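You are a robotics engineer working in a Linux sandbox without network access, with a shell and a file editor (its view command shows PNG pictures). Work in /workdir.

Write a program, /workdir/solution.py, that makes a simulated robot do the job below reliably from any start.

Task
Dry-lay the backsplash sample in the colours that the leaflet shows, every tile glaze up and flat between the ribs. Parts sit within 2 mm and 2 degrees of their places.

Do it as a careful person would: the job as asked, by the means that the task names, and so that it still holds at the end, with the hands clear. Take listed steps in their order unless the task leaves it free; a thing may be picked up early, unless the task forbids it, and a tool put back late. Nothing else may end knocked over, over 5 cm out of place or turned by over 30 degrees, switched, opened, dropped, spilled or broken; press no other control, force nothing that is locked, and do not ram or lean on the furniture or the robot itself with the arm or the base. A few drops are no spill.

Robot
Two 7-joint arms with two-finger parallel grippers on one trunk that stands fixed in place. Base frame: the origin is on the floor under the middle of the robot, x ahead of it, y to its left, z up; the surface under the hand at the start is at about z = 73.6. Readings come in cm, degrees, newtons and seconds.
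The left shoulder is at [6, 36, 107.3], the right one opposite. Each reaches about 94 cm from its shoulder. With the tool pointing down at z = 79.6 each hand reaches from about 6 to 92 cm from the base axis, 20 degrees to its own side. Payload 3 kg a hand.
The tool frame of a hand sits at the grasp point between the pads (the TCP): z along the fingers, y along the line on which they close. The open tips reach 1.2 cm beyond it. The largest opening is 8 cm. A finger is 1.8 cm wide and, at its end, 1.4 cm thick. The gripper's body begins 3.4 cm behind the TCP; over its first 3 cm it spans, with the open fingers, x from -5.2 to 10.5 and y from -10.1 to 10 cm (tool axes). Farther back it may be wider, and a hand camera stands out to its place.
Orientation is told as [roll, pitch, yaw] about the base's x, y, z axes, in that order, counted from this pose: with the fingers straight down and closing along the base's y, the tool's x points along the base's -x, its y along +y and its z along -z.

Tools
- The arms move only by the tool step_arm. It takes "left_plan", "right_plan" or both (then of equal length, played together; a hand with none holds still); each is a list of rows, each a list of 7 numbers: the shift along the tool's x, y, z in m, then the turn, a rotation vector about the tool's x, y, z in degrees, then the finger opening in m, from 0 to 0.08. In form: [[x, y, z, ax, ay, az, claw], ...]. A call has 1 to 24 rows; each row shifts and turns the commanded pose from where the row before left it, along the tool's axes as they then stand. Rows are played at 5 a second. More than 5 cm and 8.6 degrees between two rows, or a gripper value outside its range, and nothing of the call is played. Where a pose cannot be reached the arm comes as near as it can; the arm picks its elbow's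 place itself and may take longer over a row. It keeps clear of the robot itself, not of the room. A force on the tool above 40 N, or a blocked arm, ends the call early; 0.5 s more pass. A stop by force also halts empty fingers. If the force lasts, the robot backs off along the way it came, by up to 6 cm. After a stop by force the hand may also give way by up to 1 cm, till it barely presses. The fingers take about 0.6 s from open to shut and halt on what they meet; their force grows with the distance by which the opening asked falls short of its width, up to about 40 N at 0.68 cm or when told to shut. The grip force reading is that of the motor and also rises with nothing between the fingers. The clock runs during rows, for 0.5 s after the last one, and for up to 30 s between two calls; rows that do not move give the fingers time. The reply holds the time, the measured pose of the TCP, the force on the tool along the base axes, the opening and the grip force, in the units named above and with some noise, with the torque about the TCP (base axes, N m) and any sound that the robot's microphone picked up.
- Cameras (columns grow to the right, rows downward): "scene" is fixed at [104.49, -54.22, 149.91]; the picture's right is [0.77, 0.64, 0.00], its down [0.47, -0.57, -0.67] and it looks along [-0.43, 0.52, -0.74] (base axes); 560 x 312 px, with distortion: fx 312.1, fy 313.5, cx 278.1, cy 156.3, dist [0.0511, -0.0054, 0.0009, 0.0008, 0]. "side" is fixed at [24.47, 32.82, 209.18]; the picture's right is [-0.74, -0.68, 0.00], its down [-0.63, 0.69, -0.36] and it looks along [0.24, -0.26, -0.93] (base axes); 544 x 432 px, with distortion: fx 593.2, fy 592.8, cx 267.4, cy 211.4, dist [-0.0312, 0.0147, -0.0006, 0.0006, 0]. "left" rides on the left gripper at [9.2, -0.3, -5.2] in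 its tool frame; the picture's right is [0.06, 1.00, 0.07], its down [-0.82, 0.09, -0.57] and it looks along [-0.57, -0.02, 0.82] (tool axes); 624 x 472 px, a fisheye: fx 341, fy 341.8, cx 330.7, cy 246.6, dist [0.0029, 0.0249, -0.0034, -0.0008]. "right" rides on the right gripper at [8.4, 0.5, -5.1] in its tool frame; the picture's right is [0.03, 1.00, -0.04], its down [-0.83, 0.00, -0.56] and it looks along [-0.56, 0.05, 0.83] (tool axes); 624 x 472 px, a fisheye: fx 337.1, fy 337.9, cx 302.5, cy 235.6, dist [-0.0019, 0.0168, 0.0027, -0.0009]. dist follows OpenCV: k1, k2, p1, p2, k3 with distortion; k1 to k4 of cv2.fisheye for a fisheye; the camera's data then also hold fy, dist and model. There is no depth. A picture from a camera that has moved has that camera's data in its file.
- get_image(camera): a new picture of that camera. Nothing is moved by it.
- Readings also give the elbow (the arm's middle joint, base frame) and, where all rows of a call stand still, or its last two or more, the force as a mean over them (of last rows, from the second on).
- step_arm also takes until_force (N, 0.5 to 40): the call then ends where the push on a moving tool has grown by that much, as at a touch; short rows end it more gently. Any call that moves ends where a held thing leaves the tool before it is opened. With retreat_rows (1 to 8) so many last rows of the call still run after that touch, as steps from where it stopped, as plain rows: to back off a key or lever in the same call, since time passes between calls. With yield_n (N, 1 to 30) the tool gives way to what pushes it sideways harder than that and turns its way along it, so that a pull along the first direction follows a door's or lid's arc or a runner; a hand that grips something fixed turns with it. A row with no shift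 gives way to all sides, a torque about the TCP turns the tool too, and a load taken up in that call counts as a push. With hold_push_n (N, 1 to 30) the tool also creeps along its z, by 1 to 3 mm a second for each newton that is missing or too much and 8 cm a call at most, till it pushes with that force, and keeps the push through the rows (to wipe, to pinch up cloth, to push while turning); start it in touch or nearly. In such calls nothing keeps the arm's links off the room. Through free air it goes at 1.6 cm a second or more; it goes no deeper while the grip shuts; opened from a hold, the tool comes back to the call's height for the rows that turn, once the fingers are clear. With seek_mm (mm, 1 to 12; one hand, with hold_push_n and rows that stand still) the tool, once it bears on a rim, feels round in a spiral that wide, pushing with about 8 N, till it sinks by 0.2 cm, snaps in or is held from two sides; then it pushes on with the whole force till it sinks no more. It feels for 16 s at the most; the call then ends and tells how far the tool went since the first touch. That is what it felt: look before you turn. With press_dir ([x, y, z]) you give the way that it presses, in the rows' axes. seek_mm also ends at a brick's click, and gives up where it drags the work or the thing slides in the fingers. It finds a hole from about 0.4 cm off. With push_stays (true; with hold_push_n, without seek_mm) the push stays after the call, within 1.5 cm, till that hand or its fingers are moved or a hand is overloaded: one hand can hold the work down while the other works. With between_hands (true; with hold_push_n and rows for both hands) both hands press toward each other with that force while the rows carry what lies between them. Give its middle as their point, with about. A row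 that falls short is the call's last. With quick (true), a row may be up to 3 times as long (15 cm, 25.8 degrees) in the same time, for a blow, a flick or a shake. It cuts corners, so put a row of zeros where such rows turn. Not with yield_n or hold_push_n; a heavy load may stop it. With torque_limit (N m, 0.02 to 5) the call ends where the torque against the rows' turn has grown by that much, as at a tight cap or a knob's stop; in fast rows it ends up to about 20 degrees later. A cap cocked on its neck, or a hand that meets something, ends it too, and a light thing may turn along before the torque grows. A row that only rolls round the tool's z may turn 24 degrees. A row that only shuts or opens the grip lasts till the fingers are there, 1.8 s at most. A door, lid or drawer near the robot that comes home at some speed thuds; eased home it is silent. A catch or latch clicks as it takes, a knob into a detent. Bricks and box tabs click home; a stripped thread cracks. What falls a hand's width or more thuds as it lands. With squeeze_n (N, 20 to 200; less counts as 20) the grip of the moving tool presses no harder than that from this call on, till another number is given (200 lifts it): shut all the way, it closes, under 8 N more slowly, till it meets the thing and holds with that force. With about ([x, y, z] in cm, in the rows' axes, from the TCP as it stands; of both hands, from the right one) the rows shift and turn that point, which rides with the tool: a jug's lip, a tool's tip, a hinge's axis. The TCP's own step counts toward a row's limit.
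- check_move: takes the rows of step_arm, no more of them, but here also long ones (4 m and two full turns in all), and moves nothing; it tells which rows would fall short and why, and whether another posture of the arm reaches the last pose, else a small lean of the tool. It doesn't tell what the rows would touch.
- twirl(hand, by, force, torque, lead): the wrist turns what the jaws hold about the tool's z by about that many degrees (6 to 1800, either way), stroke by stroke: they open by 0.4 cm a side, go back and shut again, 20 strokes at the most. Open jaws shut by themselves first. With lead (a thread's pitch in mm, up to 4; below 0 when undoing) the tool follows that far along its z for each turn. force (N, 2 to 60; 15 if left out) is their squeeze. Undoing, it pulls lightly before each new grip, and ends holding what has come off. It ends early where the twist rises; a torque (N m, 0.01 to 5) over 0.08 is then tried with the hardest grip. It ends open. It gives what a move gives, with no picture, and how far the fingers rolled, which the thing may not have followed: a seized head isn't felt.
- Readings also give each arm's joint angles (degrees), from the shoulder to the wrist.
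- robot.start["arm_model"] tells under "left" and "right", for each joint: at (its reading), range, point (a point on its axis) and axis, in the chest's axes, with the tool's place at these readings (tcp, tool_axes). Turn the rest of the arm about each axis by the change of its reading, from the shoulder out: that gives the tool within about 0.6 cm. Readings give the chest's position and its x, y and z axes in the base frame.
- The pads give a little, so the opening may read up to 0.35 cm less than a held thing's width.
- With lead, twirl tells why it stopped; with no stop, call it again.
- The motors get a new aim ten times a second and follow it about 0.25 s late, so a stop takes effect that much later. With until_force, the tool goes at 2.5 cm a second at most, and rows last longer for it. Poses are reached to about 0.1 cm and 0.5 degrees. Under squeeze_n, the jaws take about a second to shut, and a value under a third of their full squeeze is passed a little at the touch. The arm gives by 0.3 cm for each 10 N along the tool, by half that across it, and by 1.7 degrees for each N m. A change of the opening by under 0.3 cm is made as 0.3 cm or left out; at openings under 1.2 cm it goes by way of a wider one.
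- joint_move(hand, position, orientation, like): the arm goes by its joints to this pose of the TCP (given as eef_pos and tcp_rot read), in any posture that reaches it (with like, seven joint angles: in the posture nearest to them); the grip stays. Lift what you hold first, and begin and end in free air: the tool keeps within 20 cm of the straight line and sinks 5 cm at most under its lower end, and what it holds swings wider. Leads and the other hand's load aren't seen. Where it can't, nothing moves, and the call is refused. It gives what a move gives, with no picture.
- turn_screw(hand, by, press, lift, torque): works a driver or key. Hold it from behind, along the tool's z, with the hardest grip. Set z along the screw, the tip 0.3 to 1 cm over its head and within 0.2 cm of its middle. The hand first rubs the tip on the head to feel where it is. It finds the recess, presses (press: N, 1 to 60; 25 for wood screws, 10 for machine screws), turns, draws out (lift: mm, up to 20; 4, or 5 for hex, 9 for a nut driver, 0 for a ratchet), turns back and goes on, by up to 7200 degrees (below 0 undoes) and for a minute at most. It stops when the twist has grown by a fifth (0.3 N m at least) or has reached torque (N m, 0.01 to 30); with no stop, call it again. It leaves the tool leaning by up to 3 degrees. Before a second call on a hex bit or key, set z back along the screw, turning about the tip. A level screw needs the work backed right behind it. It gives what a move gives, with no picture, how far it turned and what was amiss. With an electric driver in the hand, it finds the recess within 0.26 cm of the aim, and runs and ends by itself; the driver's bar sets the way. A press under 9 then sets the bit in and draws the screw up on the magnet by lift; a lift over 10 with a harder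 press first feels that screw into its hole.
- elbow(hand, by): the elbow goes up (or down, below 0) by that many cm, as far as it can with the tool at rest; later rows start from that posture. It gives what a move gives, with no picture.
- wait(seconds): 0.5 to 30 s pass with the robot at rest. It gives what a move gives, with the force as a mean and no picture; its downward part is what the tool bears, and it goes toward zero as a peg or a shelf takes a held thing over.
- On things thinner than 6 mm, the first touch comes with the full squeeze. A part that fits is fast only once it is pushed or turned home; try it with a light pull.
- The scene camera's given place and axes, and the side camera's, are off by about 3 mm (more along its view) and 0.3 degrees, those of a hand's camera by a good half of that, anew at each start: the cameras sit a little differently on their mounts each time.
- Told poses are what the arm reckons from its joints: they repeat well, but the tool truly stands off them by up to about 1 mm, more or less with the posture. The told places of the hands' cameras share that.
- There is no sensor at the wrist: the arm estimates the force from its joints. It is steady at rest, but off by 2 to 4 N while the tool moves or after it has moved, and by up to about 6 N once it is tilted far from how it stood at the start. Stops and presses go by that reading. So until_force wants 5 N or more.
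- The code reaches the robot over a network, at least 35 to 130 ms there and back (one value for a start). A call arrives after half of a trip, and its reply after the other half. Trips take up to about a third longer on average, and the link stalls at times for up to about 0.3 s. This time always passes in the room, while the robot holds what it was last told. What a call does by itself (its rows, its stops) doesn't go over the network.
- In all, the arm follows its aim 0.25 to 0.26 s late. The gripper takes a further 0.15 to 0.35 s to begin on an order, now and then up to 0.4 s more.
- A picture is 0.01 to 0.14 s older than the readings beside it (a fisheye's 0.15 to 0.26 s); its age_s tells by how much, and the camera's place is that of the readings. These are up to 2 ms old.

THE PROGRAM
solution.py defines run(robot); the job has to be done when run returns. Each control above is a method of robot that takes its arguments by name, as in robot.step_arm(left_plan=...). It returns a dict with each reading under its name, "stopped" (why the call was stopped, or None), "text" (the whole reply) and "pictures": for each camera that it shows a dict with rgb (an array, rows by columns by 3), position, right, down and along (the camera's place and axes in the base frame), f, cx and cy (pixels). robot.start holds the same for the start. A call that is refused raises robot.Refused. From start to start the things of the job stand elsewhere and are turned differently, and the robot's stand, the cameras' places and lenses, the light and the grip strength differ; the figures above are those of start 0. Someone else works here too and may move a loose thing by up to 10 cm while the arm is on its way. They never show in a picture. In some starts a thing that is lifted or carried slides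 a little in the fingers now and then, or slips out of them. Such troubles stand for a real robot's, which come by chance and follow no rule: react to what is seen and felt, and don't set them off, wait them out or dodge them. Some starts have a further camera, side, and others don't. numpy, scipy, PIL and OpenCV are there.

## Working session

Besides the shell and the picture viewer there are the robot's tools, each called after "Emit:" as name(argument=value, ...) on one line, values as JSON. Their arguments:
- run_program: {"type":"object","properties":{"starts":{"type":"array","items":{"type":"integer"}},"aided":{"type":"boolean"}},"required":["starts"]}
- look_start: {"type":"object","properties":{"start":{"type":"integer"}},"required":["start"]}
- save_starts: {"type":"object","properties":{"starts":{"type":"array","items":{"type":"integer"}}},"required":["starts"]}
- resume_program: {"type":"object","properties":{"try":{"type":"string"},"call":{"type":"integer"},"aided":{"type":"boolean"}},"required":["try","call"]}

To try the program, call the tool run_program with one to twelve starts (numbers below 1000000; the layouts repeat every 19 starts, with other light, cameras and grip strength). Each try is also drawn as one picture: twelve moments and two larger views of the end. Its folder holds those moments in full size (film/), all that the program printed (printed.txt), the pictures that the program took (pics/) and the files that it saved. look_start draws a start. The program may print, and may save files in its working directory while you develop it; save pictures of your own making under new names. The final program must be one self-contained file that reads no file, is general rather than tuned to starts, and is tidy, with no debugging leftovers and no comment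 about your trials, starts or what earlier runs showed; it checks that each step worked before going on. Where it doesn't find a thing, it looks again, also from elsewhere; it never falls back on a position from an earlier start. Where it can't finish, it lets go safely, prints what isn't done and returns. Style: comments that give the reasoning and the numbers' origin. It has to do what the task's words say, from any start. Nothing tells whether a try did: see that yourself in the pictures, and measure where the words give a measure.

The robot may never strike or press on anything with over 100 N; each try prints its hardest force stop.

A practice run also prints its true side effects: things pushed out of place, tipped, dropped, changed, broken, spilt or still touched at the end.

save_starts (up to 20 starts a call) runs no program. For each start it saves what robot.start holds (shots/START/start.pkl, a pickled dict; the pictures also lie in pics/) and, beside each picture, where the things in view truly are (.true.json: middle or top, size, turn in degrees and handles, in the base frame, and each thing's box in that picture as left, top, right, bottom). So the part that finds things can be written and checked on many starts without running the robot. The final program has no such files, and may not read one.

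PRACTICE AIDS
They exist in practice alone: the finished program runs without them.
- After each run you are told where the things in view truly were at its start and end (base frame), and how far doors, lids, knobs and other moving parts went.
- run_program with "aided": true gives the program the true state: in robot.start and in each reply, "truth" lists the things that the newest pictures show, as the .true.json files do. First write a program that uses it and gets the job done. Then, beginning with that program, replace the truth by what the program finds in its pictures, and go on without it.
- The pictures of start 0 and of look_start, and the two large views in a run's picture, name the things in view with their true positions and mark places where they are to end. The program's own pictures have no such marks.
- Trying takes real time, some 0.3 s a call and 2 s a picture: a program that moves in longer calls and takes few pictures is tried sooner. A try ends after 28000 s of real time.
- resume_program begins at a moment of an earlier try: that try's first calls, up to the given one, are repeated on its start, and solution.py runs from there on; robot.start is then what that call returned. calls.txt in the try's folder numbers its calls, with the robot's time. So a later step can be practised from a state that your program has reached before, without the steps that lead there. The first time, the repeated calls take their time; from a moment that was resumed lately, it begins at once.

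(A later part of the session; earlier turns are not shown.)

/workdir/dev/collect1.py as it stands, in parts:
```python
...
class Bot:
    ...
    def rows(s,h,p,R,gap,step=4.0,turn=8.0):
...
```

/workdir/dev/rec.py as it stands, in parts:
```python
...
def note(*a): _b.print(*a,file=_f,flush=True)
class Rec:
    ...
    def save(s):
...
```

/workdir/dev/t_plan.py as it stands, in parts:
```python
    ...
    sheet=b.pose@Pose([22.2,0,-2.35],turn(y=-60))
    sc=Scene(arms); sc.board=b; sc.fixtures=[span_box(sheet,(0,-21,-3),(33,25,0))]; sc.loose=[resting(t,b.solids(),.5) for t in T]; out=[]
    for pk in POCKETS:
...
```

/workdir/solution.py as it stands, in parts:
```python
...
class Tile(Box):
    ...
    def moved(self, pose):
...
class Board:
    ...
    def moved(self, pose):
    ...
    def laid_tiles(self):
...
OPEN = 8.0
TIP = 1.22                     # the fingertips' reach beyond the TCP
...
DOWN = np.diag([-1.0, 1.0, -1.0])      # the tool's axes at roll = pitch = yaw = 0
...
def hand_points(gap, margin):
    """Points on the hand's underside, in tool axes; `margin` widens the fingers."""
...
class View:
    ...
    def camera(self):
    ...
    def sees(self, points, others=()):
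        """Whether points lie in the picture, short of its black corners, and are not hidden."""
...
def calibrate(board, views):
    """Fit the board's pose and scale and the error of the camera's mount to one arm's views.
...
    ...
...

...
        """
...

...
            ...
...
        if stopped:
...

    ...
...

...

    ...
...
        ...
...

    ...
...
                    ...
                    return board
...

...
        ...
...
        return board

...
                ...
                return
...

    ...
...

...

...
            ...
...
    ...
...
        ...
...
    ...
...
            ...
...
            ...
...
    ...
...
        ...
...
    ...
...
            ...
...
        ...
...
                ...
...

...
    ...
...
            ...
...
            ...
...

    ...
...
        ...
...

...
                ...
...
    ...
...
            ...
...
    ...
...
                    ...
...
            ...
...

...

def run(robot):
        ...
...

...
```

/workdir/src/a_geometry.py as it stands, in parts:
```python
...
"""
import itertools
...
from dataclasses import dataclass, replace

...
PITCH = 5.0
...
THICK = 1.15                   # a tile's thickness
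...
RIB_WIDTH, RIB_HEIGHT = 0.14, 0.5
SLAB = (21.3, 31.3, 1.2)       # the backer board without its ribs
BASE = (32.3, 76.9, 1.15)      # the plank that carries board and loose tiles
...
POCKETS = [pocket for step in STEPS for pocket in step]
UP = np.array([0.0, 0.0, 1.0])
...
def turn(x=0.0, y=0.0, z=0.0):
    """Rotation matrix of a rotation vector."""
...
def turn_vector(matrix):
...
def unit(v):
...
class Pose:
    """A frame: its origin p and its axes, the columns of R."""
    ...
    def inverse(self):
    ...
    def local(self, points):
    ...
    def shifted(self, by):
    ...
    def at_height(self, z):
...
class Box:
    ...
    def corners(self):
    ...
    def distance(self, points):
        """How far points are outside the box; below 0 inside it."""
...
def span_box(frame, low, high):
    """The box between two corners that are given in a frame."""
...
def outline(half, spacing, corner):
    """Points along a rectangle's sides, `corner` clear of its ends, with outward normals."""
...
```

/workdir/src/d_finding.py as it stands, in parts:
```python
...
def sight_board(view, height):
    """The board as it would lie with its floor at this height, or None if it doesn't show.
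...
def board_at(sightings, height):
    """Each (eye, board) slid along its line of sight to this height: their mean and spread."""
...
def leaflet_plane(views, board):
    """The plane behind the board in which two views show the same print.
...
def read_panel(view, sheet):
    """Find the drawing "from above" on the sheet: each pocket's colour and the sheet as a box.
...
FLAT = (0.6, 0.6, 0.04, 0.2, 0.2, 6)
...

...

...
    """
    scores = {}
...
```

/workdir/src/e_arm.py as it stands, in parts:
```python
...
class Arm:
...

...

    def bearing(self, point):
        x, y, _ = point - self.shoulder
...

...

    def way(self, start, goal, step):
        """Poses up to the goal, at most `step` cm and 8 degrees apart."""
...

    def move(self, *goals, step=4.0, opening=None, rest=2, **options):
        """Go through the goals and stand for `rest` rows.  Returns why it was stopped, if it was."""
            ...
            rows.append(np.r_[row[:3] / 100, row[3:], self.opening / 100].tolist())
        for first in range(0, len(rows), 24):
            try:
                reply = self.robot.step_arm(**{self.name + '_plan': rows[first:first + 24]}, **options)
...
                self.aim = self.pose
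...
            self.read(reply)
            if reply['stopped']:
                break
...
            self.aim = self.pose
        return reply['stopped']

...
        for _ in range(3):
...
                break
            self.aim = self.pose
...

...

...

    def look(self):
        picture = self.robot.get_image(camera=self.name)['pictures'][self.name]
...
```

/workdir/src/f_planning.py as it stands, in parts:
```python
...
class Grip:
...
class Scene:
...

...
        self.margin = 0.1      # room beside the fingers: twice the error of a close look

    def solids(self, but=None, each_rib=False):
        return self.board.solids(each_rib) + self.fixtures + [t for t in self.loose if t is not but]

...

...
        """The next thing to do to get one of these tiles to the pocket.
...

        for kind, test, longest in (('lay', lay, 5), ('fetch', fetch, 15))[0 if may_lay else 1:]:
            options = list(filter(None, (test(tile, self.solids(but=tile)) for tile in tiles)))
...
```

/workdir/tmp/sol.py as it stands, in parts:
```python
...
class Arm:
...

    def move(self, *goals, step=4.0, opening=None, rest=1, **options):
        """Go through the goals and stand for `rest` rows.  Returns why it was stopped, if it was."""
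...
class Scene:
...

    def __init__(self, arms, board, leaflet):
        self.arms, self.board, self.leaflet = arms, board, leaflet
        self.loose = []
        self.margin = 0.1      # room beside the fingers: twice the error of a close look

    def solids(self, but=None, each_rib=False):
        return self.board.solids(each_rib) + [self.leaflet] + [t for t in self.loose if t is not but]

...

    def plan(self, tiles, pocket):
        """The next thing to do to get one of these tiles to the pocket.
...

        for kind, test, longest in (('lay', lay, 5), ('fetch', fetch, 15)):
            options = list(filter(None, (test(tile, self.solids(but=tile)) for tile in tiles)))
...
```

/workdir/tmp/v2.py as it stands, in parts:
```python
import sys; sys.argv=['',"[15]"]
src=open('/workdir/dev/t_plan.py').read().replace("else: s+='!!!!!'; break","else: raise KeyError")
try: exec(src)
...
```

```bash
cd /workdir && python - <<'E'
s=open('src/e_arm.py').read()
s=s.replace("opening=None, rest=1,","opening=None, rest=2,")
a=s.index("        for first in range(0, len(rows), 24):"); b=s.index("    def look(")
s=s[:a]+'''        for first in range(0, len(rows), 24):
            try:
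                reply = self.robot.step_arm(**{self.name + '_plan': rows[first:first + 24]}, **options)
            except self.robot.Refused as refusal:
                self.aim = self.pose
                raise Setback(f'a move was refused: {refusal}') from refusal
            self.read(reply)
            if reply['stopped']:
                break
        # After a stop, or a row that fell short, the robot goes on from where the tool is.
        if reply['stopped'] or np.linalg.norm(self.aim.p - self.pose.p) > 1:
            self.aim = self.pose
        return reply['stopped']

    def correct(self, goal):
        """Take out the last millimetre that friction in the joints leaves after a move."""
        for _ in range(3):
            error = self.pose.inverse() @ goal
            if np.linalg.norm(error.p * [1, 1, 0.5]) < 0.045 and np.linalg.norm(turn_vector(error.R)) < 0.45:
                break
            self.aim = self.pose
            self.move(goal, rest=1)

    def set_fingers(self, opening):
        self.move(opening=min(opening, OPEN), rest=1)

    def feel(self, goal):
        """Creep toward the goal.  Returns whether something was touched on the way."""
        return bool(self.move(goal, step=0.15, rest=0, until_force=TOUCH))

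'''+s[b:]
s=s.replace('''    def way(''','''    def nearest(self, pose):
        """The pose, drawn level toward the shoulder until it is well in reach."""
        inward = unit((self.shoulder - pose.p) * [1, 1, 0])
        return next((pose.shifted(k * inward) for k in range(40) if self.slack(pose.shifted(k * inward)) > 2), pose)

    def way(''')
open('src/e_arm.py','w').write(s)

s=open('src/f_planning.py').read()
s=s.replace('''    def __init__(self, arms, board, leaflet):
        self.arms, self.board, self.leaflet = arms, board, leaflet
        self.loose = []
''','''    def __init__(self, arms):
        self.arms, self.board = arms, None
        self.fixtures, self.loose = [], []     # the leaflet; the tiles that are not laid yet
''').replace("+ [self.leaflet] +","+ self.fixtures +")
open('src/f_planning.py','w').write(s)

s=open('src/d_finding.py').read()
a=s.index("def find_tiles(")
s=s[:a]+'''def find_tiles(views, board, missing, known):
    """Loose tiles, up to the `missing` number of each colour, apart from the `known` boxes.

    A guess counts if both its edges and its colour bear it out.  Real tiles
    have a support over 0.7 and nearly all their glaze; shadows fall short in one.
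    """
    scores = {}
    for guess in tile_guesses(views, board, missing):
        found = locate(guess, views, board.solids(each_rib=True) + known + list(scores))
        tile, others = found.model, board.laid_tiles() + known + list(scores)
        if (found.support > 0.6 and found.count > 20
                and all(other.distance(tile.pose.p) > 0.2 for other in others)):
            glaze = shows_glaze(tile, views, board, others)
            if glaze > 0.8:
                scores[tile] = found.support + glaze
    ranked = sorted(scores, key=scores.get, reverse=True)
    return [tile for colour, count in missing.items() for tile in [t for t in ranked if t.colour == colour][:count]]


'''
open('src/d_finding.py','w').write(s)
s=open('src/a_geometry.py').read()
s=s.replace("import itertools\n","import itertools\nfrom collections import Counter\n")
open('src/a_geometry.py','w').write(s)
s=open('dev/t_plan.py').read()
s=s.replace("sc=Scene(arms,b,span_box(sheet,(0,-21,-3),(33,25,0)))","sc=Scene(arms); sc.board=b; sc.fixtures=[span_box(sheet,(0,-21,-3),(33,25,0))]")
open('dev/t_plan.py','w').write(s)
E
cat > src/g_job.py <<'E'
# ------------------------------------------------------------------ the job
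TABLE = 73.6                   # the table's rough height, from the data sheet
PRESS = 0.25                   # aiming this far past a touch presses with about 6 N


class Job(Scene):
    def __init__(self, robot):
        super().__init__([Arm(robot, 'left'), Arm(robot, 'right')])
        self.colours = {}      # by pocket, from the leaflet
        self.held = None       # the Grip on the tile that is in a hand

    # ---- getting about
    def over_board(self, x, y, z, yaw=0, pitch=0):
        return self.board.pose @ Pose([x, y, z], turn(z=yaw) @ turn(y=pitch) @ DOWN)

    def cruising_height(self, *tools):
        """The height of the TCP at which hand and tile pass over everything on the table.

        A tile is carried only a centimetre clear, so that it lands flat and
        whole if it slips.
        """
        points, clearance = hand_points(OPEN, 0), 2.0
        if self.held:
            tile = self.held.tile.moved(self.held.hold.inverse())
            points, clearance = np.vstack([points, tile.corners()]), 1.0
        top = max([self.board.pose.p[2] + THICK] + [tile.corners()[:, 2].max() for tile in self.loose])
        return top + clearance - min((points @ tool.R[2]).min() for tool in tools)

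    def checked(self, arm, stopped):
        if self.held and abs(arm.gap - 2 * self.held.tile.half[1]) > 0.5:
            self.held = None
            raise Setback('the tile slipped out of the fingers')
        if stopped:
            raise Setback('the hand met something on its way')

    def lift(self, arm, height):
        if arm.aim.p[2] < height - 0.1:
            stopped = arm.move(arm.aim.at_height(height), step=1 if self.held else 3, rest=0)
            self.checked(arm, stopped)

    def cross(self, arm, goal, opening=None):
        """Up, across and down.  The hand turns over the board, where it is clear of the leaflet."""
        low = self.cruising_height(arm.aim, goal)
        self.lift(arm, low)
        start, end = arm.aim, goal.at_height(max(low, goal.p[2]))
        start_back, end_back = (
            pose.shifted(-max(self.board.pose.local(pose.p)[0] - 10, 0) * self.board.pose.R[:, 0])
            for pose in (start, end))
        stopped = arm.move(start_back, end_back, end, step=2 if self.held else 4, opening=opening)
        self.checked(arm, stopped)
        if goal.p[2] < low - 0.1:
            self.checked(arm, arm.move(goal, until_force=GUARD))

    def park(self, arm):
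        """Draw a hand back beside its own shoulder, out of the other's way."""
        place = Pose([42, 46 * arm.side, TABLE + 26], DOWN)
        if np.linalg.norm(arm.aim.p - place.p) > 2:
            self.lift(arm, self.cruising_height(arm.aim) + 6)
            self.cross(arm, place, OPEN)

    def travel(self, arm, goal, opening=None):
        for other in self.arms:
            if other is not arm:
                self.park(other)
        self.cross(arm, goal, opening)

    def look_from(self, arm, pose):
        self.travel(arm, arm.nearest(pose), OPEN)
        return arm.look()

    def touch(self, arm, tool, within):
        """Feel with shut fingers where they should touch.  Returns how much higher they did."""
        self.travel(arm, tool.shifted(within * UP), opening=0)
        arm.correct(tool.shifted(within * UP))
        if not arm.feel(tool.shifted(-within * UP)):
            raise Setback('the fingertips found nothing to touch')
        return arm.pose.p[2] - tool.p[2]

    # ---- finding out how things are
    def find_board(self):
        """Sight the board from high up until two sightings cross."""
        sightings = []
        for (x, y), arm in itertools.product(((56, 19), (42, 24), (56, 42), (68, 24)), self.arms):
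            arm.move(arm.aim.at_height(TABLE + 30), Pose([x, y * arm.side, TABLE + 30], DOWN), opening=OPEN)
            view = arm.look()
            board = sight_board(view, TABLE + BASE[2] + SLAB[2])
            if board:
                sightings.append((view.camera.p, board))
            if len(sightings) > 1:
                board, spread = min((board_at(sightings[-2:], TABLE + z) for z in np.arange(-3, 8, 0.1)),
                                    key=lambda crossing: crossing[1])
                if spread < 0.8:
                    return board
        raise Setback('the backer board is not in sight')

    def measure_board(self, arm):
        """Feel the board's height in an oblong pocket, then see it from five sides."""
        pocket = min((p for p in POCKETS if p[2:] == (2, 1, 90)),
                     key=lambda p: np.linalg.norm(self.board.seat(p).p - arm.shoulder))
        floor = self.board.seat(pocket).at_height(self.board.pose.p[2] + TIP)
        rise = self.touch(arm, Pose(floor.p, self.board.pose.R @ DOWN), 2.0)
        views = [self.look_from(arm, self.over_board(x, y * arm.side, z + rise, -yaw * arm.side))
                 for x, y, z, yaw in ((0, 3, 5, 0), (-2, 6, 5, 90), (-2, 3, 9, 170), (0, 0, 11, 90), (0, 3, 13, 0))]
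        board, support = calibrate(self.board.moved(self.board.pose.shifted(rise * UP)), views)
        if support < 0.7:
            raise Setback('the ribs do not match the pattern')
        return board

    def read_leaflet(self):
        """Read the colours, until two views agree on them."""
        arm = min(self.arms, key=lambda arm: np.linalg.norm(self.board.pose.p - arm.shoulder))
        for x, y, z in ((11, 0, 26), (5, -6, 24), (5, 8, 28)):
            views = [self.look_from(arm, self.over_board(x, y + apart, z, pitch=-33)) for apart in (4, -7)]
            sheet = leaflet_plane(views, self.board)
            one, other = (read_panel(view, sheet) for view in views)
            if one and other and one[0] == other[0]:
                self.colours, self.fixtures = other[0], [other[1]]
                return
        raise Setback('the leaflet cannot be read')

    def prepare(self):
        left, right = self.arms
        self.board = self.find_board()
        self.board = self.measure_board(left)
        right.rebase(self.board.pose.p - self.measure_board(right).pose.p)
        self.read_leaflet()
        self.survey()

    def follow_board(self, views, hidden_by, reach):
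        """The board has play in its cleats and the plank is loose, so keep track of them."""
        board = self.board
        found = fit(board, views, board.laid_tiles() + hidden_by, (0.3, 0.3, 0.05, 0.05, 0.05, 0.7), reach)
        if found.support > 0.6:
            pose = found.model.pose
            self.board = board.moved(Pose(pose.p, turn(z=pose.yaw)).at_height(board.pose.p[2]))
        return found

    def survey(self, near=None):
        """Look round, first `near` a point, until every tile that is still needed is found."""
        spots = [(x, y * side) for ring in (((-3, 27), (5, 11)), ((-11, 7), (8, 33), (-22, 10)), ((-16, 31), (0, 44)))
                 for side in (1, -1) for x, y in ring]
        if near is not None:   # the camera looks at the table about 6 cm ahead of the TCP
            x, y, _ = self.board.pose.local(near)
            spots = [(min(x - 2, 10), y + 5), (min(x - 9, 4), y - 5)] + \
                sorted(spots, key=lambda spot: np.hypot(spot[0] + 6 - x, spot[1] - y))
        needed = Counter(colour for pocket, colour in self.colours.items() if pocket not in self.board.laid)
        views, before = [], self.loose
        for x, y in spots:
            pose = self.over_board(x, y, 15 if near is not None and len(views) < 2 else 23)
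            views.append(self.look_from(self.handiest(pose), pose))
            if len(views) % 2:
                continue
            self.follow_board(views, before, 0.8)
            kept = [tile for tile in before if not any(view.sees(tile.corners()).all() for view in views)]
            missing = needed - Counter(tile.colour for tile in kept)
            self.loose = kept + find_tiles(views, self.board, missing, kept + self.fixtures)
            if not needed - Counter(tile.colour for tile in self.loose):
                return

    def handiest(self, pose):
        """The arm that reaches a pose and has the shorter way to it."""
        return min(self.arms, key=lambda arm: (max(3 - arm.slack(pose), 0), np.linalg.norm(arm.aim.p - pose.p)))

    def confirm(self, arm, tile, tool):
        """Look at a tile closely from over `tool`.  Returns how it has to be moved to be right."""
        views = [self.look_from(arm, tool.shifted(5 * UP))]
        found = locate(tile, views, self.solids(but=tile, each_rib=True))
        if found.support < 0.55:
            self.loose.remove(tile)
            raise Setback(f'the {tile.colour} tile is not where it was')
        change, tile.pose = found.model.pose @ tile.pose.inverse(), found.model.pose
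        for other in self.loose:
            if other is not tile and other.distance(tile.pose.p) < tile.half[1] + 2.5:
                found = fit(other, views, self.solids(but=other), FLAT, 0.3)
                if found.support > 0.7:
                    other.pose = found.model.pose
        return change

    # ---- handling a tile
    def slide(self, arm, tile, tool, shift):
        """Press on a tile and draw it along: the pads grip better than the clay does."""
        start = tile.pose.p
        self.confirm(arm, tile, tool)
        off = tile.pose.p - start
        if np.linalg.norm(off) > 0.3:
            return
        if abs(self.touch(arm, tool.shifted(off), 0.8)) > 0.4:
            raise Setback(f'the fingertips missed the {tile.colour} tile')
        pressed = arm.aim.shifted(-PRESS * UP)
        self.checked(arm, arm.move(pressed, pressed.shifted(shift), step=0.3, until_force=2 * GUARD))
        tile.pose = tile.pose.shifted(shift)

    def pick(self, grip):
        """Grip a tile.  Returns False if the close look calls for another plan."""
        arm, tile, width = grip.arm, grip.tile, 2 * grip.tile.half[1]
        self.confirm(arm, tile, tile.pose @ grip.hold)
        tool = tile.pose @ grip.hold
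        if arm.slack(tool) < SLACK / 2 or not self.clear(tool, width + PLAY / 2, self.solids(but=tile)):
            return False
        above = tool @ Pose(-1.2 * UP)
        self.travel(arm, above, width + PLAY)
        arm.correct(above)
        if arm.move(tool, until_force=TOUCH) or tool.local(arm.pose.p)[2] < -0.13:
            self.margin += 0.15
            raise Setback(f'the fingers did not get down beside the {tile.colour} tile')
        arm.set_fingers(0)
        # Shutting has centred the tile and turned it square; its height is unchanged.
        centred = (arm.pose @ grip.hold.inverse()).at_height(tile.pose.p[2])
        found = fit(tile.moved(centred), [arm.look()], self.solids(but=tile), (0.4, 0.1, 0.03, 0.3, 0.3, 1), 0.4)
        if abs(arm.gap - width) > 0.4 or found.support < 0.5:
            arm.set_fingers(width + PLAY)
            raise Setback(f'the {tile.colour} tile is not between the fingers')
        self.loose.remove(tile)
        self.held = Grip(arm, tile, found.model.pose.inverse() @ arm.pose)
        return True

    def release(self):
        grip, self.held = self.held, None
        grip.arm.set_fingers(2 * grip.tile.half[1] + 2 * PLAY)

    def set_down(self, place):
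        arm, tile, tool = self.held.arm, self.held.tile, place @ self.held.hold
        self.travel(arm, tool.shifted(1.6 * UP))       # a tile that has slid hangs up to 1.3 cm lower
        touched = arm.feel(tool.shifted(-0.7 * UP))
        self.checked(arm, None)
        if not touched:
            raise Setback('there is nothing to set the tile down on')
        self.release()
        self.loose.append(tile.moved(place))

    def aim_at(self, pocket):
        """Measure the board and the hold from beside the pocket, which the tile would hide."""
        grip, views = self.held, []
        arm, tile = grip.arm, grip.tile
        tool = self.laying_pose(arm, pocket, tile, grip.hold)
        aside = np.copysign(tile.half[1] + 1.6, tool.local(self.board.pose.p)[1])
        x, y = np.array(pocket[:2]) * PITCH
        lever = np.array([[1, 0, 0, 0, 0, -np.radians(y)], [0, 1, 0, 0, 0, np.radians(x)]])
        for shift in ((2, aside), (-2, -aside), (4, -aside)):
            pose = (tool @ Pose([*shift, 0])).at_height(self.cruising_height(tool))
            self.travel(arm, pose if arm.slack(pose) > SLACK else arm.nearest(pose))
            views.append(arm.look())
            held = fit(tile.moved(arm.pose @ grip.hold.inverse()), views[-1:], (), (0.05, 0.03, 0.03, 0.3, 0.7, 0.3), 0.25)
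            if held.support < 0.55:
                raise Setback('the tile has slid in the fingers')
            grip.hold = held.model.pose.inverse() @ arm.pose
            views[-1].hand.append(held.model)
            found = self.follow_board(views, self.loose, 0.5)
            # A tile has 0.08 cm of room on each side; the pocket is to be known to a quarter of that.
            if found.support > 0.6 and np.diag(lever @ found.covariance @ lever.T).max() < 0.02 ** 2:
                break
        if found.support <= 0.6:
            raise Setback('the board is not where it was')
        return self.laying_pose(arm, pocket, tile, grip.hold)

    def insert(self, pocket):
        """Lower the held tile between the ribs until it or the fingertips bear, and let go."""
        arm = self.held.arm
        for _ in range(2):
            tool = self.aim_at(pocket)
            self.travel(arm, tool.shifted((THICK + 0.3) * UP))
            arm.correct(tool.shifted((THICK + 0.3) * UP))
            over_ribs = tool.shifted((RIB_HEIGHT + 0.2) * UP)
            if not arm.feel(over_ribs):
                arm.correct(over_ribs)
                arm.feel(tool.shifted(-0.4 * UP))
            self.checked(arm, None)
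            if arm.pose.p[2] < over_ribs.p[2]:
                return self.release()
        raise Setback('the tile does not go down between its neighbours')

    def tile_in(self, pocket, views):
        """Fit the tile that lies in or on a pocket."""
        tile = self.board.tile(self.colours[pocket], self.board.seat(pocket))
        others = [box for box in self.solids(each_rib=True) if 0 < box.distance(tile.pose.p) < 10]
        return fit(tile, views, others, (0.3, 0.3, 0.15, 3, 2, 2), 0.6)

    def settle(self, arm, pocket):
        """See and feel that a tile lies flat in its pocket; rub it home if it rides on a rib."""
        colour = self.colours[pocket]
        for _ in range(4):
            tile = self.board.tile(colour, self.board.seat(pocket))
            tool = self.laying_pose(arm, pocket, tile, Pose((tile.half[2] + TIP) * UP, DOWN))
            views = [self.look_from(arm, tool @ Pose([1.5, 0, -4.5]))]
            self.follow_board(views, self.loose + [tile], 0.3)
            found = self.tile_in(pocket, views)
            if found.support < 0.45:
                raise Setback(f'the {colour} tile does not show in its pocket')
            home = (self.board.seat(pocket).p - found.model.pose.p) * [1, 1, 0]
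            # With one edge on a rib, a tile's middle is half a rib, 0.25 cm, too high.
            if self.touch(arm, tool, THICK) < 0.15:
                self.board.laid[pocket] = colour
                return
            # The arm gives by 0.2 cm before the tile moves.  Once the tile drops, the press is gone.
            pressed = arm.aim.shifted(-PRESS * UP)
            circle = [pressed.shifted(home + 0.35 * turn(z=angle) @ unit(home)) for angle in range(0, 361, 45)]
            arm.move(pressed, *circle, step=0.15, until_force=2 * GUARD)
        raise Setback(f'the {colour} tile does not go flat')

    # ---- the order of work
    def advance(self, pocket):
        """Do the next thing toward filling a pocket."""
        colour, seat = self.colours[pocket], self.board.seat(pocket)
        space = self.board.tile(colour, seat)
        tiles = [tile for tile in self.loose if tile.colour == colour]
        in_way = [tile for tile in self.loose
                  if space.distance(tile.pose.at_height(seat.p[2]).place(outline(tile.half, 0.5, 0)[0])).min() < 0.5]
        # A tile that has fallen on the board or on another tile goes first.
        fallen = [tile for tile in tiles if tile.pose.p[2] > self.board.pose.p[2] - 0.3]
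        for choice in ([in_way] if in_way else [fallen, tiles]):
            kind, how = self.plan(choice, pocket, may_lay=choice and all(tile in tiles for tile in choice))
            if kind == 'slide':
                self.slide(*how)
            elif kind == 'fetch' and self.pick(how[0]):
                self.set_down(how[1])
            elif kind == 'lay' and self.pick(how[0]):
                self.insert(pocket)
                self.settle(how[0].arm, pocket)
            if kind:
                return
        self.loose = [tile for tile in self.loose if tile not in tiles + in_way]
        raise Setback(f'no {colour} tile can be got at')

    def free_hand(self, pocket):
        """Put a held tile on the table, or else back, or else let it go where it is."""
        for choose in (lambda: self.free_place(self.held, pocket), lambda: self.held.tile.pose):
            place = self.held and choose()
            if place:
                try:
                    self.set_down(place)
                except Setback as setback:
                    print(f'Setting a tile down: {setback}.')
        if self.held:
            self.held.arm.feel(self.held.arm.aim.at_height(self.board.pose.p[2]))
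            self.release()

    def fill(self, pocket):
        self.margin, setbacks, trouble = 0.1, 0, None
        for _ in range(20):
            try:
                if trouble is not None:
                    self.survey(trouble)
                    trouble = None
                self.advance(pocket)
            except Setback as setback:
                print(f'{describe(pocket, self.colours)}: {setback}.')
                trouble = min(self.arms, key=lambda arm: arm.pose.p[2]).pose.p
                self.free_hand(pocket)
                setbacks += 1
            if pocket in self.board.laid or setbacks > 7:
                return

    def inspect(self):
        """Look the laid tiles over once more and strike off any that is not as it should be."""
        views = [self.look_from(arm, self.over_board(x, y * arm.side, 13))
                 for arm in self.arms for x, y in ((-6, 10), (1, 4))]
        self.follow_board(views, self.loose, 0.4)
        for pocket in list(self.board.laid):
            found = self.tile_in(pocket, views)
            off = self.board.seat(pocket).inverse() @ found.model.pose
            if (found.support < 0.45 or np.linalg.norm(off.p) > 0.2 or max(abs(off.yaw), off.tilt) > 2
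                    or shows_glaze(found.model, views, self.board, self.loose) < 0.6):
                print(f'{describe(pocket, self.colours)} does not pass the last look.')
                del self.board.laid[pocket]

    def work(self):
        for _ in range(3):
            try:
                if self.colours:
                    self.survey(self.board.pose.p)
                else:
                    self.prepare()
                for pocket in POCKETS:
                    if pocket not in self.board.laid:
                        self.fill(pocket)
                self.inspect()
                if len(self.board.laid) == len(POCKETS):
                    return
            except Setback as setback:
                print(f'Looking round: {setback}.')


def describe(pocket, colours):
    return f'Tile {POCKETS.index(pocket) + 1} ({colours.get(pocket, "colour unread")})'


def run(robot):
    job = Job(robot)
    job.work()
    laid = job.board.laid if job.board else {}
    for arm in job.arms if job.board else ():
        try:
            job.park(arm)
        except Setback as setback:
            print(f'The {arm.name} hand is not drawn back: {setback}.')
    undone = [describe(pocket, job.colours) for pocket in POCKETS if pocket not in laid]
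    print('Not done: ' + ', '.join(undone) + '.' if undone else 'All tiles are laid and checked.')
E
python - <<'E'
s=open('/workdir/src/f_planning.py').read()
s=s.replace("def plan(self, tiles, pocket):","def plan(self, tiles, pocket, may_lay=True):").replace("in (('lay', lay, 5), ('fetch', fetch, 15)):","in (('lay', lay, 5), ('fetch', fetch, 15))[0 if may_lay else 1:]:")
open('/workdir/src/f_planning.py','w').write(s)
s=open('/workdir/src/e_arm.py').read()
s=s.replace('''    def bearing(''','''    def rebase(self, shift):
        self.offset = self.offset + shift
        self.pose, self.aim = self.pose.shifted(shift), self.aim.shifted(shift)

    def bearing(''')
open('/workdir/src/e_arm.py','w').write(s)
E
cat > dev/trace.py <<'E'
import sys as _s, time as _t
_six=lambda e:' '.join('%.1f'%x for x in np.r_[e.p*10,turn_vector(e.R)])
_fit=fit
def fit(model,views,others,spread,reach):
    r=_fit(model,views,others,spread,reach); who=_s._getframe(1).f_code.co_name
    if who!='locate': note('  fit',who,getattr(model,'colour','board'),_six(model.pose.inverse()@r.model.pose),'sup %.2f n %d sd'%(r.support,r.count),np.sqrt(np.diag(r.covariance))[[0,1,5]]*[10,10,1])
    return r
_loc=locate
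def locate(g,views,solids):
    r=_loc(g,views,solids)
    if _s._getframe(1).f_code.co_name!='find_tiles': note('  locate',g.colour,_six(g.pose.inverse()@r.model.pose),'sup %.2f n %d'%(r.support,r.count),r.model.pose.p,'%.1f'%r.model.pose.yaw)
    return r
def _wrap(name,before=None,after=None):
    f=getattr(Job,name)
    def g(self,*a,**k):
        if before: before(self,*a)
        r=f(self,*a,**k)
        if after: after(self,r,*a)
        return r
    setattr(Job,name,g)
_T=lambda t:'%s %s y%.0f t%.0f'%(t.colour[:3],t.pose.p,t.pose.yaw,t.pose.tilt)
_wrap('fill',lambda s,p:note('FILL',describe(p,s.colours),p))
_wrap('survey',lambda s,*a:note(' survey',*a),lambda s,r,*a:note(' surveyed',len(s.loose),'; '.join(map(_T,s.loose))))
_wrap('touch',None,lambda s,r,arm,tool,w:note('  touch',_s._getframe(2).f_code.co_name,arm.name,'%.2f'%r))
_wrap('measure_board',None,lambda s,r,arm:note(' board',arm.name,r.pose.p,'%.2f %.4f'%(r.pose.yaw,r.scale),arm.mount))
_wrap('read_leaflet',None,lambda s,r:note(' leaflet',''.join(c[0] for c in s.colours.values()),s.board.pose.local(s.fixtures[0].corners()[[4,6]]).ravel(),'%.1f'%s.fixtures[0].pose.tilt))
def _pl(s,r,*a):
    k,h=r
    if k=='slide': note(' plan slide',h[0].name,_T(h[1]),'lean %.0f'%h[2].tilt,h[3])
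    elif k: note(' plan',k,h[0].arm.name,_T(h[0].tile),'hold',h[0].hold.p,'%.0f'%h[0].hold.tilt,'slack %.1f'%h[0].arm.slack(h[0].tile.pose@h[0].hold),h[1].p if k=='fetch' else '')
_wrap('plan',None,_pl)
def _rel(s):
    t=s.held.arm.pose@s.held.hold.inverse(); pk=min(POCKETS,key=lambda p:np.linalg.norm(s.board.seat(p).p-t.p)); note('  release',s.board.seat(pk).local(t.p)*10)
_wrap('release',_rel)
def print(*a): _b.print(*a); note('SAY',*a)
_run=run
def run(robot):
    R=Rec(robot); t=_t.time()
    try: _run(R)
    finally: R.save(); note('real',_t.time()-t,'cpu',_t.process_time())
E
cat > dev/build.sh <<'E'
#!/bin/bash
cd /workdir
if [ "$1" = final ]; then cat src/[a-z]_*.py > solution.py; else cat src/[a-z]_*.py dev/rec.py dev/trace.py "$@" > solution.py; fi
python -m py_compile solution.py && wc -l solution.py; rm -rf __pycache__
E
chmod +x dev/build.sh; dev/build.sh
```

```text
1437 solution.py
```

Emit:
run_program(starts=[0,15], aided=true)

```text
start 0: the program did not end by itself; ended at 21642 s after 5890 calls; force stops 2, the hardest at 40 N; side effects: none; picture: runs/008_start0/film.png
truly, at the start (base frame, cm): black border tile middle [78.5, -11.1, 75.3], turned -96.0 degrees; black border tile middle [77.1, 1.0, 75.3], turned -83.0 degrees; black border tile middle [79.1, 14.2, 75.3], turned -95.0 degrees; green oblong tile middle [70.5, 20.6, 75.3], turned -177.0 degrees; white oblong tile middle [71.1, -28.2, 75.3], turned -177.0 degrees; yellow square tile middle [63.1, 36.2, 75.3], turned 90.0 degrees; white oblong tile middle [56.8, -30.8, 75.3], turned 173.0 degrees; green oblong tile middle [58.0, 21.8, 75.3], turned -170.0 degrees; white oblong tile middle [57.2, 30.2, 75.3], turned 175.0 degrees; green oblong tile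 middle [70.2, 28.9, 75.3], turned 18.0 degrees; blue square tile middle [65.1, -36.0, 75.3], turned -12.0 degrees; green oblong tile middle [57.0, -23.5, 75.3], turned -172.0 degrees; white oblong tile middle [69.1, -21.6, 75.3], turned 176.0 degrees; red border tile middle [79.6, -28.1, 75.3], turned 95.0 degrees; red border tile middle [78.9, 30.4, 75.3], turned 91.0 degrees; ribbed backer board middle [63.1, -0.2, 75.6], turned -89.0 degrees
truly, at the end (base frame, cm): black border tile middle [73.4, 2.0, 76.6], turned -90.0 degrees; black border tile middle [73.3, 12.4, 76.6], turned -90.0 degrees; black border tile middle [73.4, -8.3, 76.6], turned -90.0 degrees; green oblong tile middle [69.5, 7.2, 76.6], turned 90.0 degrees; white oblong tile middle [69.5, -8.3, 76.6], turned -90.0 degrees; yellow square tile middle [64.2, 9.8, 76.6], turned 0.0 degrees; white oblong tile middle [59.2, -3.2, 76.6], turned -90.0 degrees; green oblong tile middle [59.1, 12.3, 76.6], turned 90.0 degrees; white oblong tile middle [66.8, 14.9, 76.6], turned -180.0 degrees; green oblong tile middle [61.7, -10.8, 76.6], turned 0.0 degrees; blue square tile middle [64.3, -5.7, 76.6], turned 0.0 degrees; green oblong tile middle [66.9, -0.6, 76.6], turned -180.0 degrees; white oblong tile middle [61.7, 4.6, 76.6], turned -180.0 degrees; red border tile middle [55.2, 9.8, 76.6], turned 90.0 degrees; red border tile middle [55.3, -5.8, 76.6], turned 90.0 degrees; ribbed backer board middle [64.3, 2.0, 75.6], turned -90.0 degrees
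ed tile is not between the fingers.
Tile 15 (red): the red tile is not between the fingers.
Tile 15 (red): no red tile can be got at.
Tile 15 (red): the red tile is not between the fingers.
Tile 15 (red): no red tile can be got at.
Tile 15 (red): the red tile is not between the fingers.
Tile 15 (red): no red tile can be got at.
Tile 1 (black) does not pass the last look.
Tile 6 (white) does not pass the last look.
Tile 1 (black): the green tile is not where it was.
Tile 1 (black): the black tile is not between the fingers.
Tile 1 (black): the white tile is not where it was.
Tile 1 (black): the black tile is not between the fingers.
Tile 1 (black): the white tile is not where it was.
Tile 1 (black): the black tile is not between the fingers.
Tile 1 (black): the black tile is not between the fingers.
Tile 1 (black): the black tile is not between the fingers.
Tile 2 (black): the green tile is not between the fingers.
Tile 2 (black): no black tile can be got at.
Tile 2 (black): the green tile is not between the fingers.
Tile 2 (black): the fingers did not get down beside the green tile.
Tile 2 (black): no black tile can be got at.
Tile 2 (black): no black tile can be got at.
Tile 2 (black): the white tile is not between the fingers.
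Tile 2 (black): the fingertips found nothing to touch.
Tile 3 (black): the black tile is not between the fingers.
Tile 3 (black): the white tile is not between the fingers.
Tile 3 (black): the fingertips missed the black tile.
Tile 3 (black): the white tile is not between the fingers.
Tile 3 (black): the fingertips missed the white tile.
Tile 3 (black): the fingertips found nothing to touch.
Tile 3 (black): the fingertips found nothing to touch.
Tile 3 (black): the fingertips missed the black tile.
Tile 4 (green): no green tile can be got at.
Tile 4 (green): no green tile can be got at.
Tile 4 (green): no green tile can be got at.
Tile 4 (green): the green tile is not between the fingers.
Tile 4 (green): the fingers did not get down beside the green tile.
Tile 4 (green): the green tile is not between the fingers.
Tile 4 (green): the fingertips missed the yellow tile.
Tile 4 (green): the fingers did not get down beside the green tile.
Tile 5 (white): the fingers did not get down beside the green tile.
Tile 5 (white): the fingertips missed the yellow tile.
Tile 5 (white): no white tile can be got at.
Tile 5 (white): no white tile can be got at.
Tile 5 (white): no white tile can be got at.
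Tile 5 (white): no white tile can be got at.

start 15: the program did not end by itself; ended at 14630 s after 4816 calls; force stops 0; side effects: none; picture: runs/008_start15/film.png
truly, at the start (base frame, cm): black border tile middle [83.7, -14.1, 76.0], turned -80.0 degrees; black border tile middle [84.7, -0.1, 76.0], turned -120.0 degrees; black border tile middle [83.4, 10.3, 76.0], turned 129.0 degrees; green oblong tile middle [62.8, 23.9, 76.0], turned 175.0 degrees; white oblong tile middle [76.2, -30.1, 76.0], turned -163.0 degrees; yellow square tile middle [69.0, 31.2, 76.0], turned -59.0 degrees; white oblong tile middle [62.4, 17.2, 76.0], turned 1.0 degrees; green oblong tile middle [62.5, -25.0, 76.0], turned -1.0 degrees; white oblong tile middle [74.3, -22.3, 76.0], turned 177.0 degrees; green oblong tile middle [74.4, 23.2, 76.0], turned 172.0 degrees; blue square tile middle [69.8, -37.2, 76.0], turned -150.0 degrees; green oblong tile middle [63.4, -31.6, 76.0], turned 8.0 degrees; white oblong tile middle [73.5, 17.0, 76.0], turned 171.0 degrees; red border tile middle [84.6, -32.6, 76.0], turned -92.0 degrees; red border tile middle [85.4, 22.3, 76.0], turned 87.0 degrees; ribbed backer board middle [68.4, -3.0, 76.3], turned -89.0 degrees
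truly, at the end (base frame, cm): black border tile middle [76.5, 6.8, 77.2], turned -89.0 degrees; black border tile middle [77.0, -12.6, 77.2], turned -89.0 degrees; black border tile middle [76.8, -2.9, 77.2], turned 91.0 degrees; green oblong tile middle [63.1, 6.5, 77.2], turned 91.0 degrees; white oblong tile middle [63.5, -8.0, 77.2], turned -89.0 degrees; yellow square tile middle [68.1, 4.2, 77.2], turned -88.0 degrees; white oblong tile middle [65.8, -0.7, 77.2], turned 1.0 degrees; green oblong tile middle [70.8, -5.4, 77.2], turned 1.0 degrees; white oblong tile middle [73.3, -12.7, 77.2], turned -89.0 degrees; green oblong tile middle [73.0, 1.9, 77.2], turned 91.0 degrees; blue square tile middle [68.5, -10.4, 77.2], turned -179.0 degrees; green oblong tile middle [66.1, -15.3, 77.2], turned 1.0 degrees; white oblong tile middle [70.4, 9.1, 77.2], turned -179.0 degrees; red border tile middle [59.5, 4.0, 77.2], turned -89.0 degrees; red border tile middle [53.0, -6.3, 74.9], turned 91.0 degrees; orange crew t-shirt middle [69.0, -59.7, 78.7], its own corners (two of the hem, then the upper outer ends) [[59.7, -60.7, 74.6], [70.0, -57.9, 74.5], [61.3, -72.8, 75.5], [62.0, -53.9, 74.4]], the middle of its top edge [80.1, -62.6, 74.8], 12% lying open
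e 4 (green): the hand met something on its way.
Tile 4 (green): the fingers did not get down beside the green tile.
Tile 5 (white): the hand met something on its way.
Tile 5 (white): the black tile is not between the fingers.
Tile 5 (white): the hand met something on its way.
Tile 5 (white): the hand met something on its way.
Tile 5 (white): the fingers did not get down beside the white tile.
Tile 5 (white): the black tile is not between the fingers.
Tile 5 (white): the black tile is not where it was.
Tile 6 (white): the fingertips found nothing to touch.
Tile 6 (white): the white tile is not where it was.
Tile 6 (white): the white tile is not where it was.
Tile 6 (white): the fingers did not get down beside the green tile.
Tile 6 (white): the white tile is not where it was.
Tile 6 (white): no white tile can be got at.
Tile 6 (white): the fingers did not get down beside the green tile.
Tile 6 (white): the white tile is not where it was.
Tile 7 (green): no green tile can be got at.
Tile 7 (green): no green tile can be got at.
Tile 7 (green): no green tile can be got at.
Tile 7 (green): no green tile can be got at.
Tile 7 (green): no green tile can be got at.
Tile 7 (green): no green tile can be got at.
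Tile 7 (green): no green tile can be got at.
Tile 7 (green): no green tile can be got at.
Tile 8 (yellow): no yellow tile can be got at.
Tile 8 (yellow): no yellow tile can be got at.
Tile 8 (yellow): no yellow tile can be got at.
Tile 8 (yellow): no yellow tile can be got at.
Tile 8 (yellow): the fingers did not get down beside the green tile.
Tile 8 (yellow): the green tile is not between the fingers.
Tile 8 (yellow): the fingertips found nothing to touch.
Tile 8 (yellow): the fingers did not get down beside the green tile.
Tile 10 (white): the fingers did not get down beside the black tile.
Tile 10 (white): no white tile can be got at.
Tile 10 (white): no white tile can be got at.
Tile 10 (white): no white tile can be got at.
Tile 10 (white): the fingers did not get down beside the black tile.
Tile 10 (white): no white tile can be got at.
Tile 10 (white): no white tile can be got at.
Tile 10 (white): no white tile can be got at.
Tile 11 (green): the green tile is not where it was.
Tile 11 (green): the fingers did not get down beside the white tile.
Tile 11 (green): the white tile is not where it was.
Tile 11 (green): the hand met something on its way.
Tile 11 (green): the green tile is not where it was.
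Tile 11 (green): the white tile is not where it was.
```

```bash
cd /workdir; du -sh runs/008*; ls runs/008_start0; wc -l runs/008*/detail.txt; grep -n -m40 SAY runs/008_start0/detail.txt; grep -n -m40 SAY runs/008_start15/detail.txt
```

```text
797M	runs/008_start0
538M	runs/008_start15
calls.txt
detail.txt
film
film.png
pics
printed.txt
solution.py
   8204 runs/008_start0/detail.txt
   6905 runs/008_start15/detail.txt
  15109 total
599:SAY Tile 13 (blue): the board is not where it was.
788:SAY Tile 2 (black) does not pass the last look.
790:SAY Tile 3 (black) does not pass the last look.
792:SAY Tile 4 (green) does not pass the last look.
794:SAY Tile 5 (white) does not pass the last look.
797:SAY Tile 7 (green) does not pass the last look.
799:SAY Tile 8 (yellow) does not pass the last look.
801:SAY Tile 9 (green) does not pass the last look.
803:SAY Tile 10 (white) does not pass the last look.
805:SAY Tile 11 (green) does not pass the last look.
807:SAY Tile 12 (white) does not pass the last look.
809:SAY Tile 13 (blue) does not pass the last look.
811:SAY Tile 14 (red) does not pass the last look.
813:SAY Tile 15 (red) does not pass the last look.
852:SAY Tile 2 (black): the black tile is not between the fingers.
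915:SAY Tile 2 (black): the hand met something on its way.
955:SAY Tile 2 (black): the black tile is not between the fingers.
976:SAY Tile 2 (black): no black tile can be got at.
1050:SAY Tile 2 (black): the black tile is not between the fingers.
1070:SAY Tile 2 (black): the fingertips found nothing to touch.
1140:SAY Tile 2 (black): the black tile is not between the fingers.
1210:SAY Tile 2 (black): the black tile is not between the fingers.
1228:SAY Tile 3 (black): the black tile is not between the fingers.
1298:SAY Tile 3 (black): the black tile is not between the fingers.
1370:SAY Tile 3 (black): the black tile is not between the fingers.
1428:SAY Tile 3 (black): the black tile is not between the fingers.
1506:SAY Tile 3 (black): the black tile is not between the fingers.
1559:SAY Tile 3 (black): no black tile can be got at.
1615:SAY Tile 3 (black): the black tile is not between the fingers.
1693:SAY Tile 3 (black): the black tile is not between the fingers.
1715:SAY Tile 4 (green): the fingers did not get down beside the green tile.
1766:SAY Tile 4 (green): no green tile can be got at.
1821:SAY Tile 4 (green): no green tile can be got at.
1886:SAY Tile 4 (green): the green tile is not where it was.
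1948:SAY Tile 4 (green): no green tile can be got at.
2010:SAY Tile 4 (green): the hand met something on its way.
2088:SAY Tile 4 (green): no green tile can be got at.
2153:SAY Tile 4 (green): the hand met something on its way.
2155:SAY Tile 5 (white): no white tile can be got at.
2207:SAY Tile 5 (white): no white tile can be got at.
782:SAY Tile 15 (red): the board is not where it was.
822:SAY Tile 15 (red): the board is not where it was.
861:SAY Tile 15 (red): the board is not where it was.
900:SAY Tile 15 (red): the board is not where it was.
938:SAY Tile 15 (red): the board is not where it was.
976:SAY Tile 15 (red): the board is not where it was.
1016:SAY Tile 15 (red): the board is not where it was.
1054:SAY Tile 15 (red): the board is not where it was.
1073:SAY Tile 2 (black) does not pass the last look.
1076:SAY Tile 4 (green) does not pass the last look.
1078:SAY Tile 5 (white) does not pass the last look.
1081:SAY Tile 7 (green) does not pass the last look.
1083:SAY Tile 8 (yellow) does not pass the last look.
1086:SAY Tile 10 (white) does not pass the last look.
1090:SAY Tile 13 (blue) does not pass the last look.
1105:SAY Tile 2 (black): no black tile can be got at.
1139:SAY Tile 2 (black): the black tile is not between the fingers.
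1149:SAY Tile 2 (black): no black tile can be got at.
1157:SAY Tile 2 (black): no black tile can be got at.
1176:SAY Tile 2 (black): no black tile can be got at.
1184:SAY Tile 2 (black): no black tile can be got at.
1232:SAY Tile 2 (black): no black tile can be got at.
1256:SAY Tile 2 (black): no black tile can be got at.
1273:SAY Tile 4 (green): the fingers did not get down beside the white tile.
1293:SAY Tile 4 (green): no green tile can be got at.
1317:SAY Tile 4 (green): no green tile can be got at.
1352:SAY Tile 4 (green): the black tile is not between the fingers.
1367:SAY Tile 4 (green): the black tile is not where it was.
1379:SAY Tile 4 (green): the black tile is not where it was.
1401:SAY Tile 4 (green): the white tile is not between the fingers.
1467:SAY Tile 5 (white): no white tile can be got at.
1477:SAY Tile 5 (white): no white tile can be got at.
1509:SAY Tile 5 (white): the yellow tile is not where it was.
1517:SAY Tile 5 (white): no white tile can be got at.
1536:SAY Tile 5 (white): no white tile can be got at.
1544:SAY Tile 5 (white): no white tile can be got at.
1557:SAY Tile 5 (white): no white tile can be got at.
1581:SAY Tile 5 (white): no white tile can be got at.
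1583:SAY Tile 7 (green): no green tile can be got at.
1606:SAY Tile 7 (green): no green tile can be got at.
```

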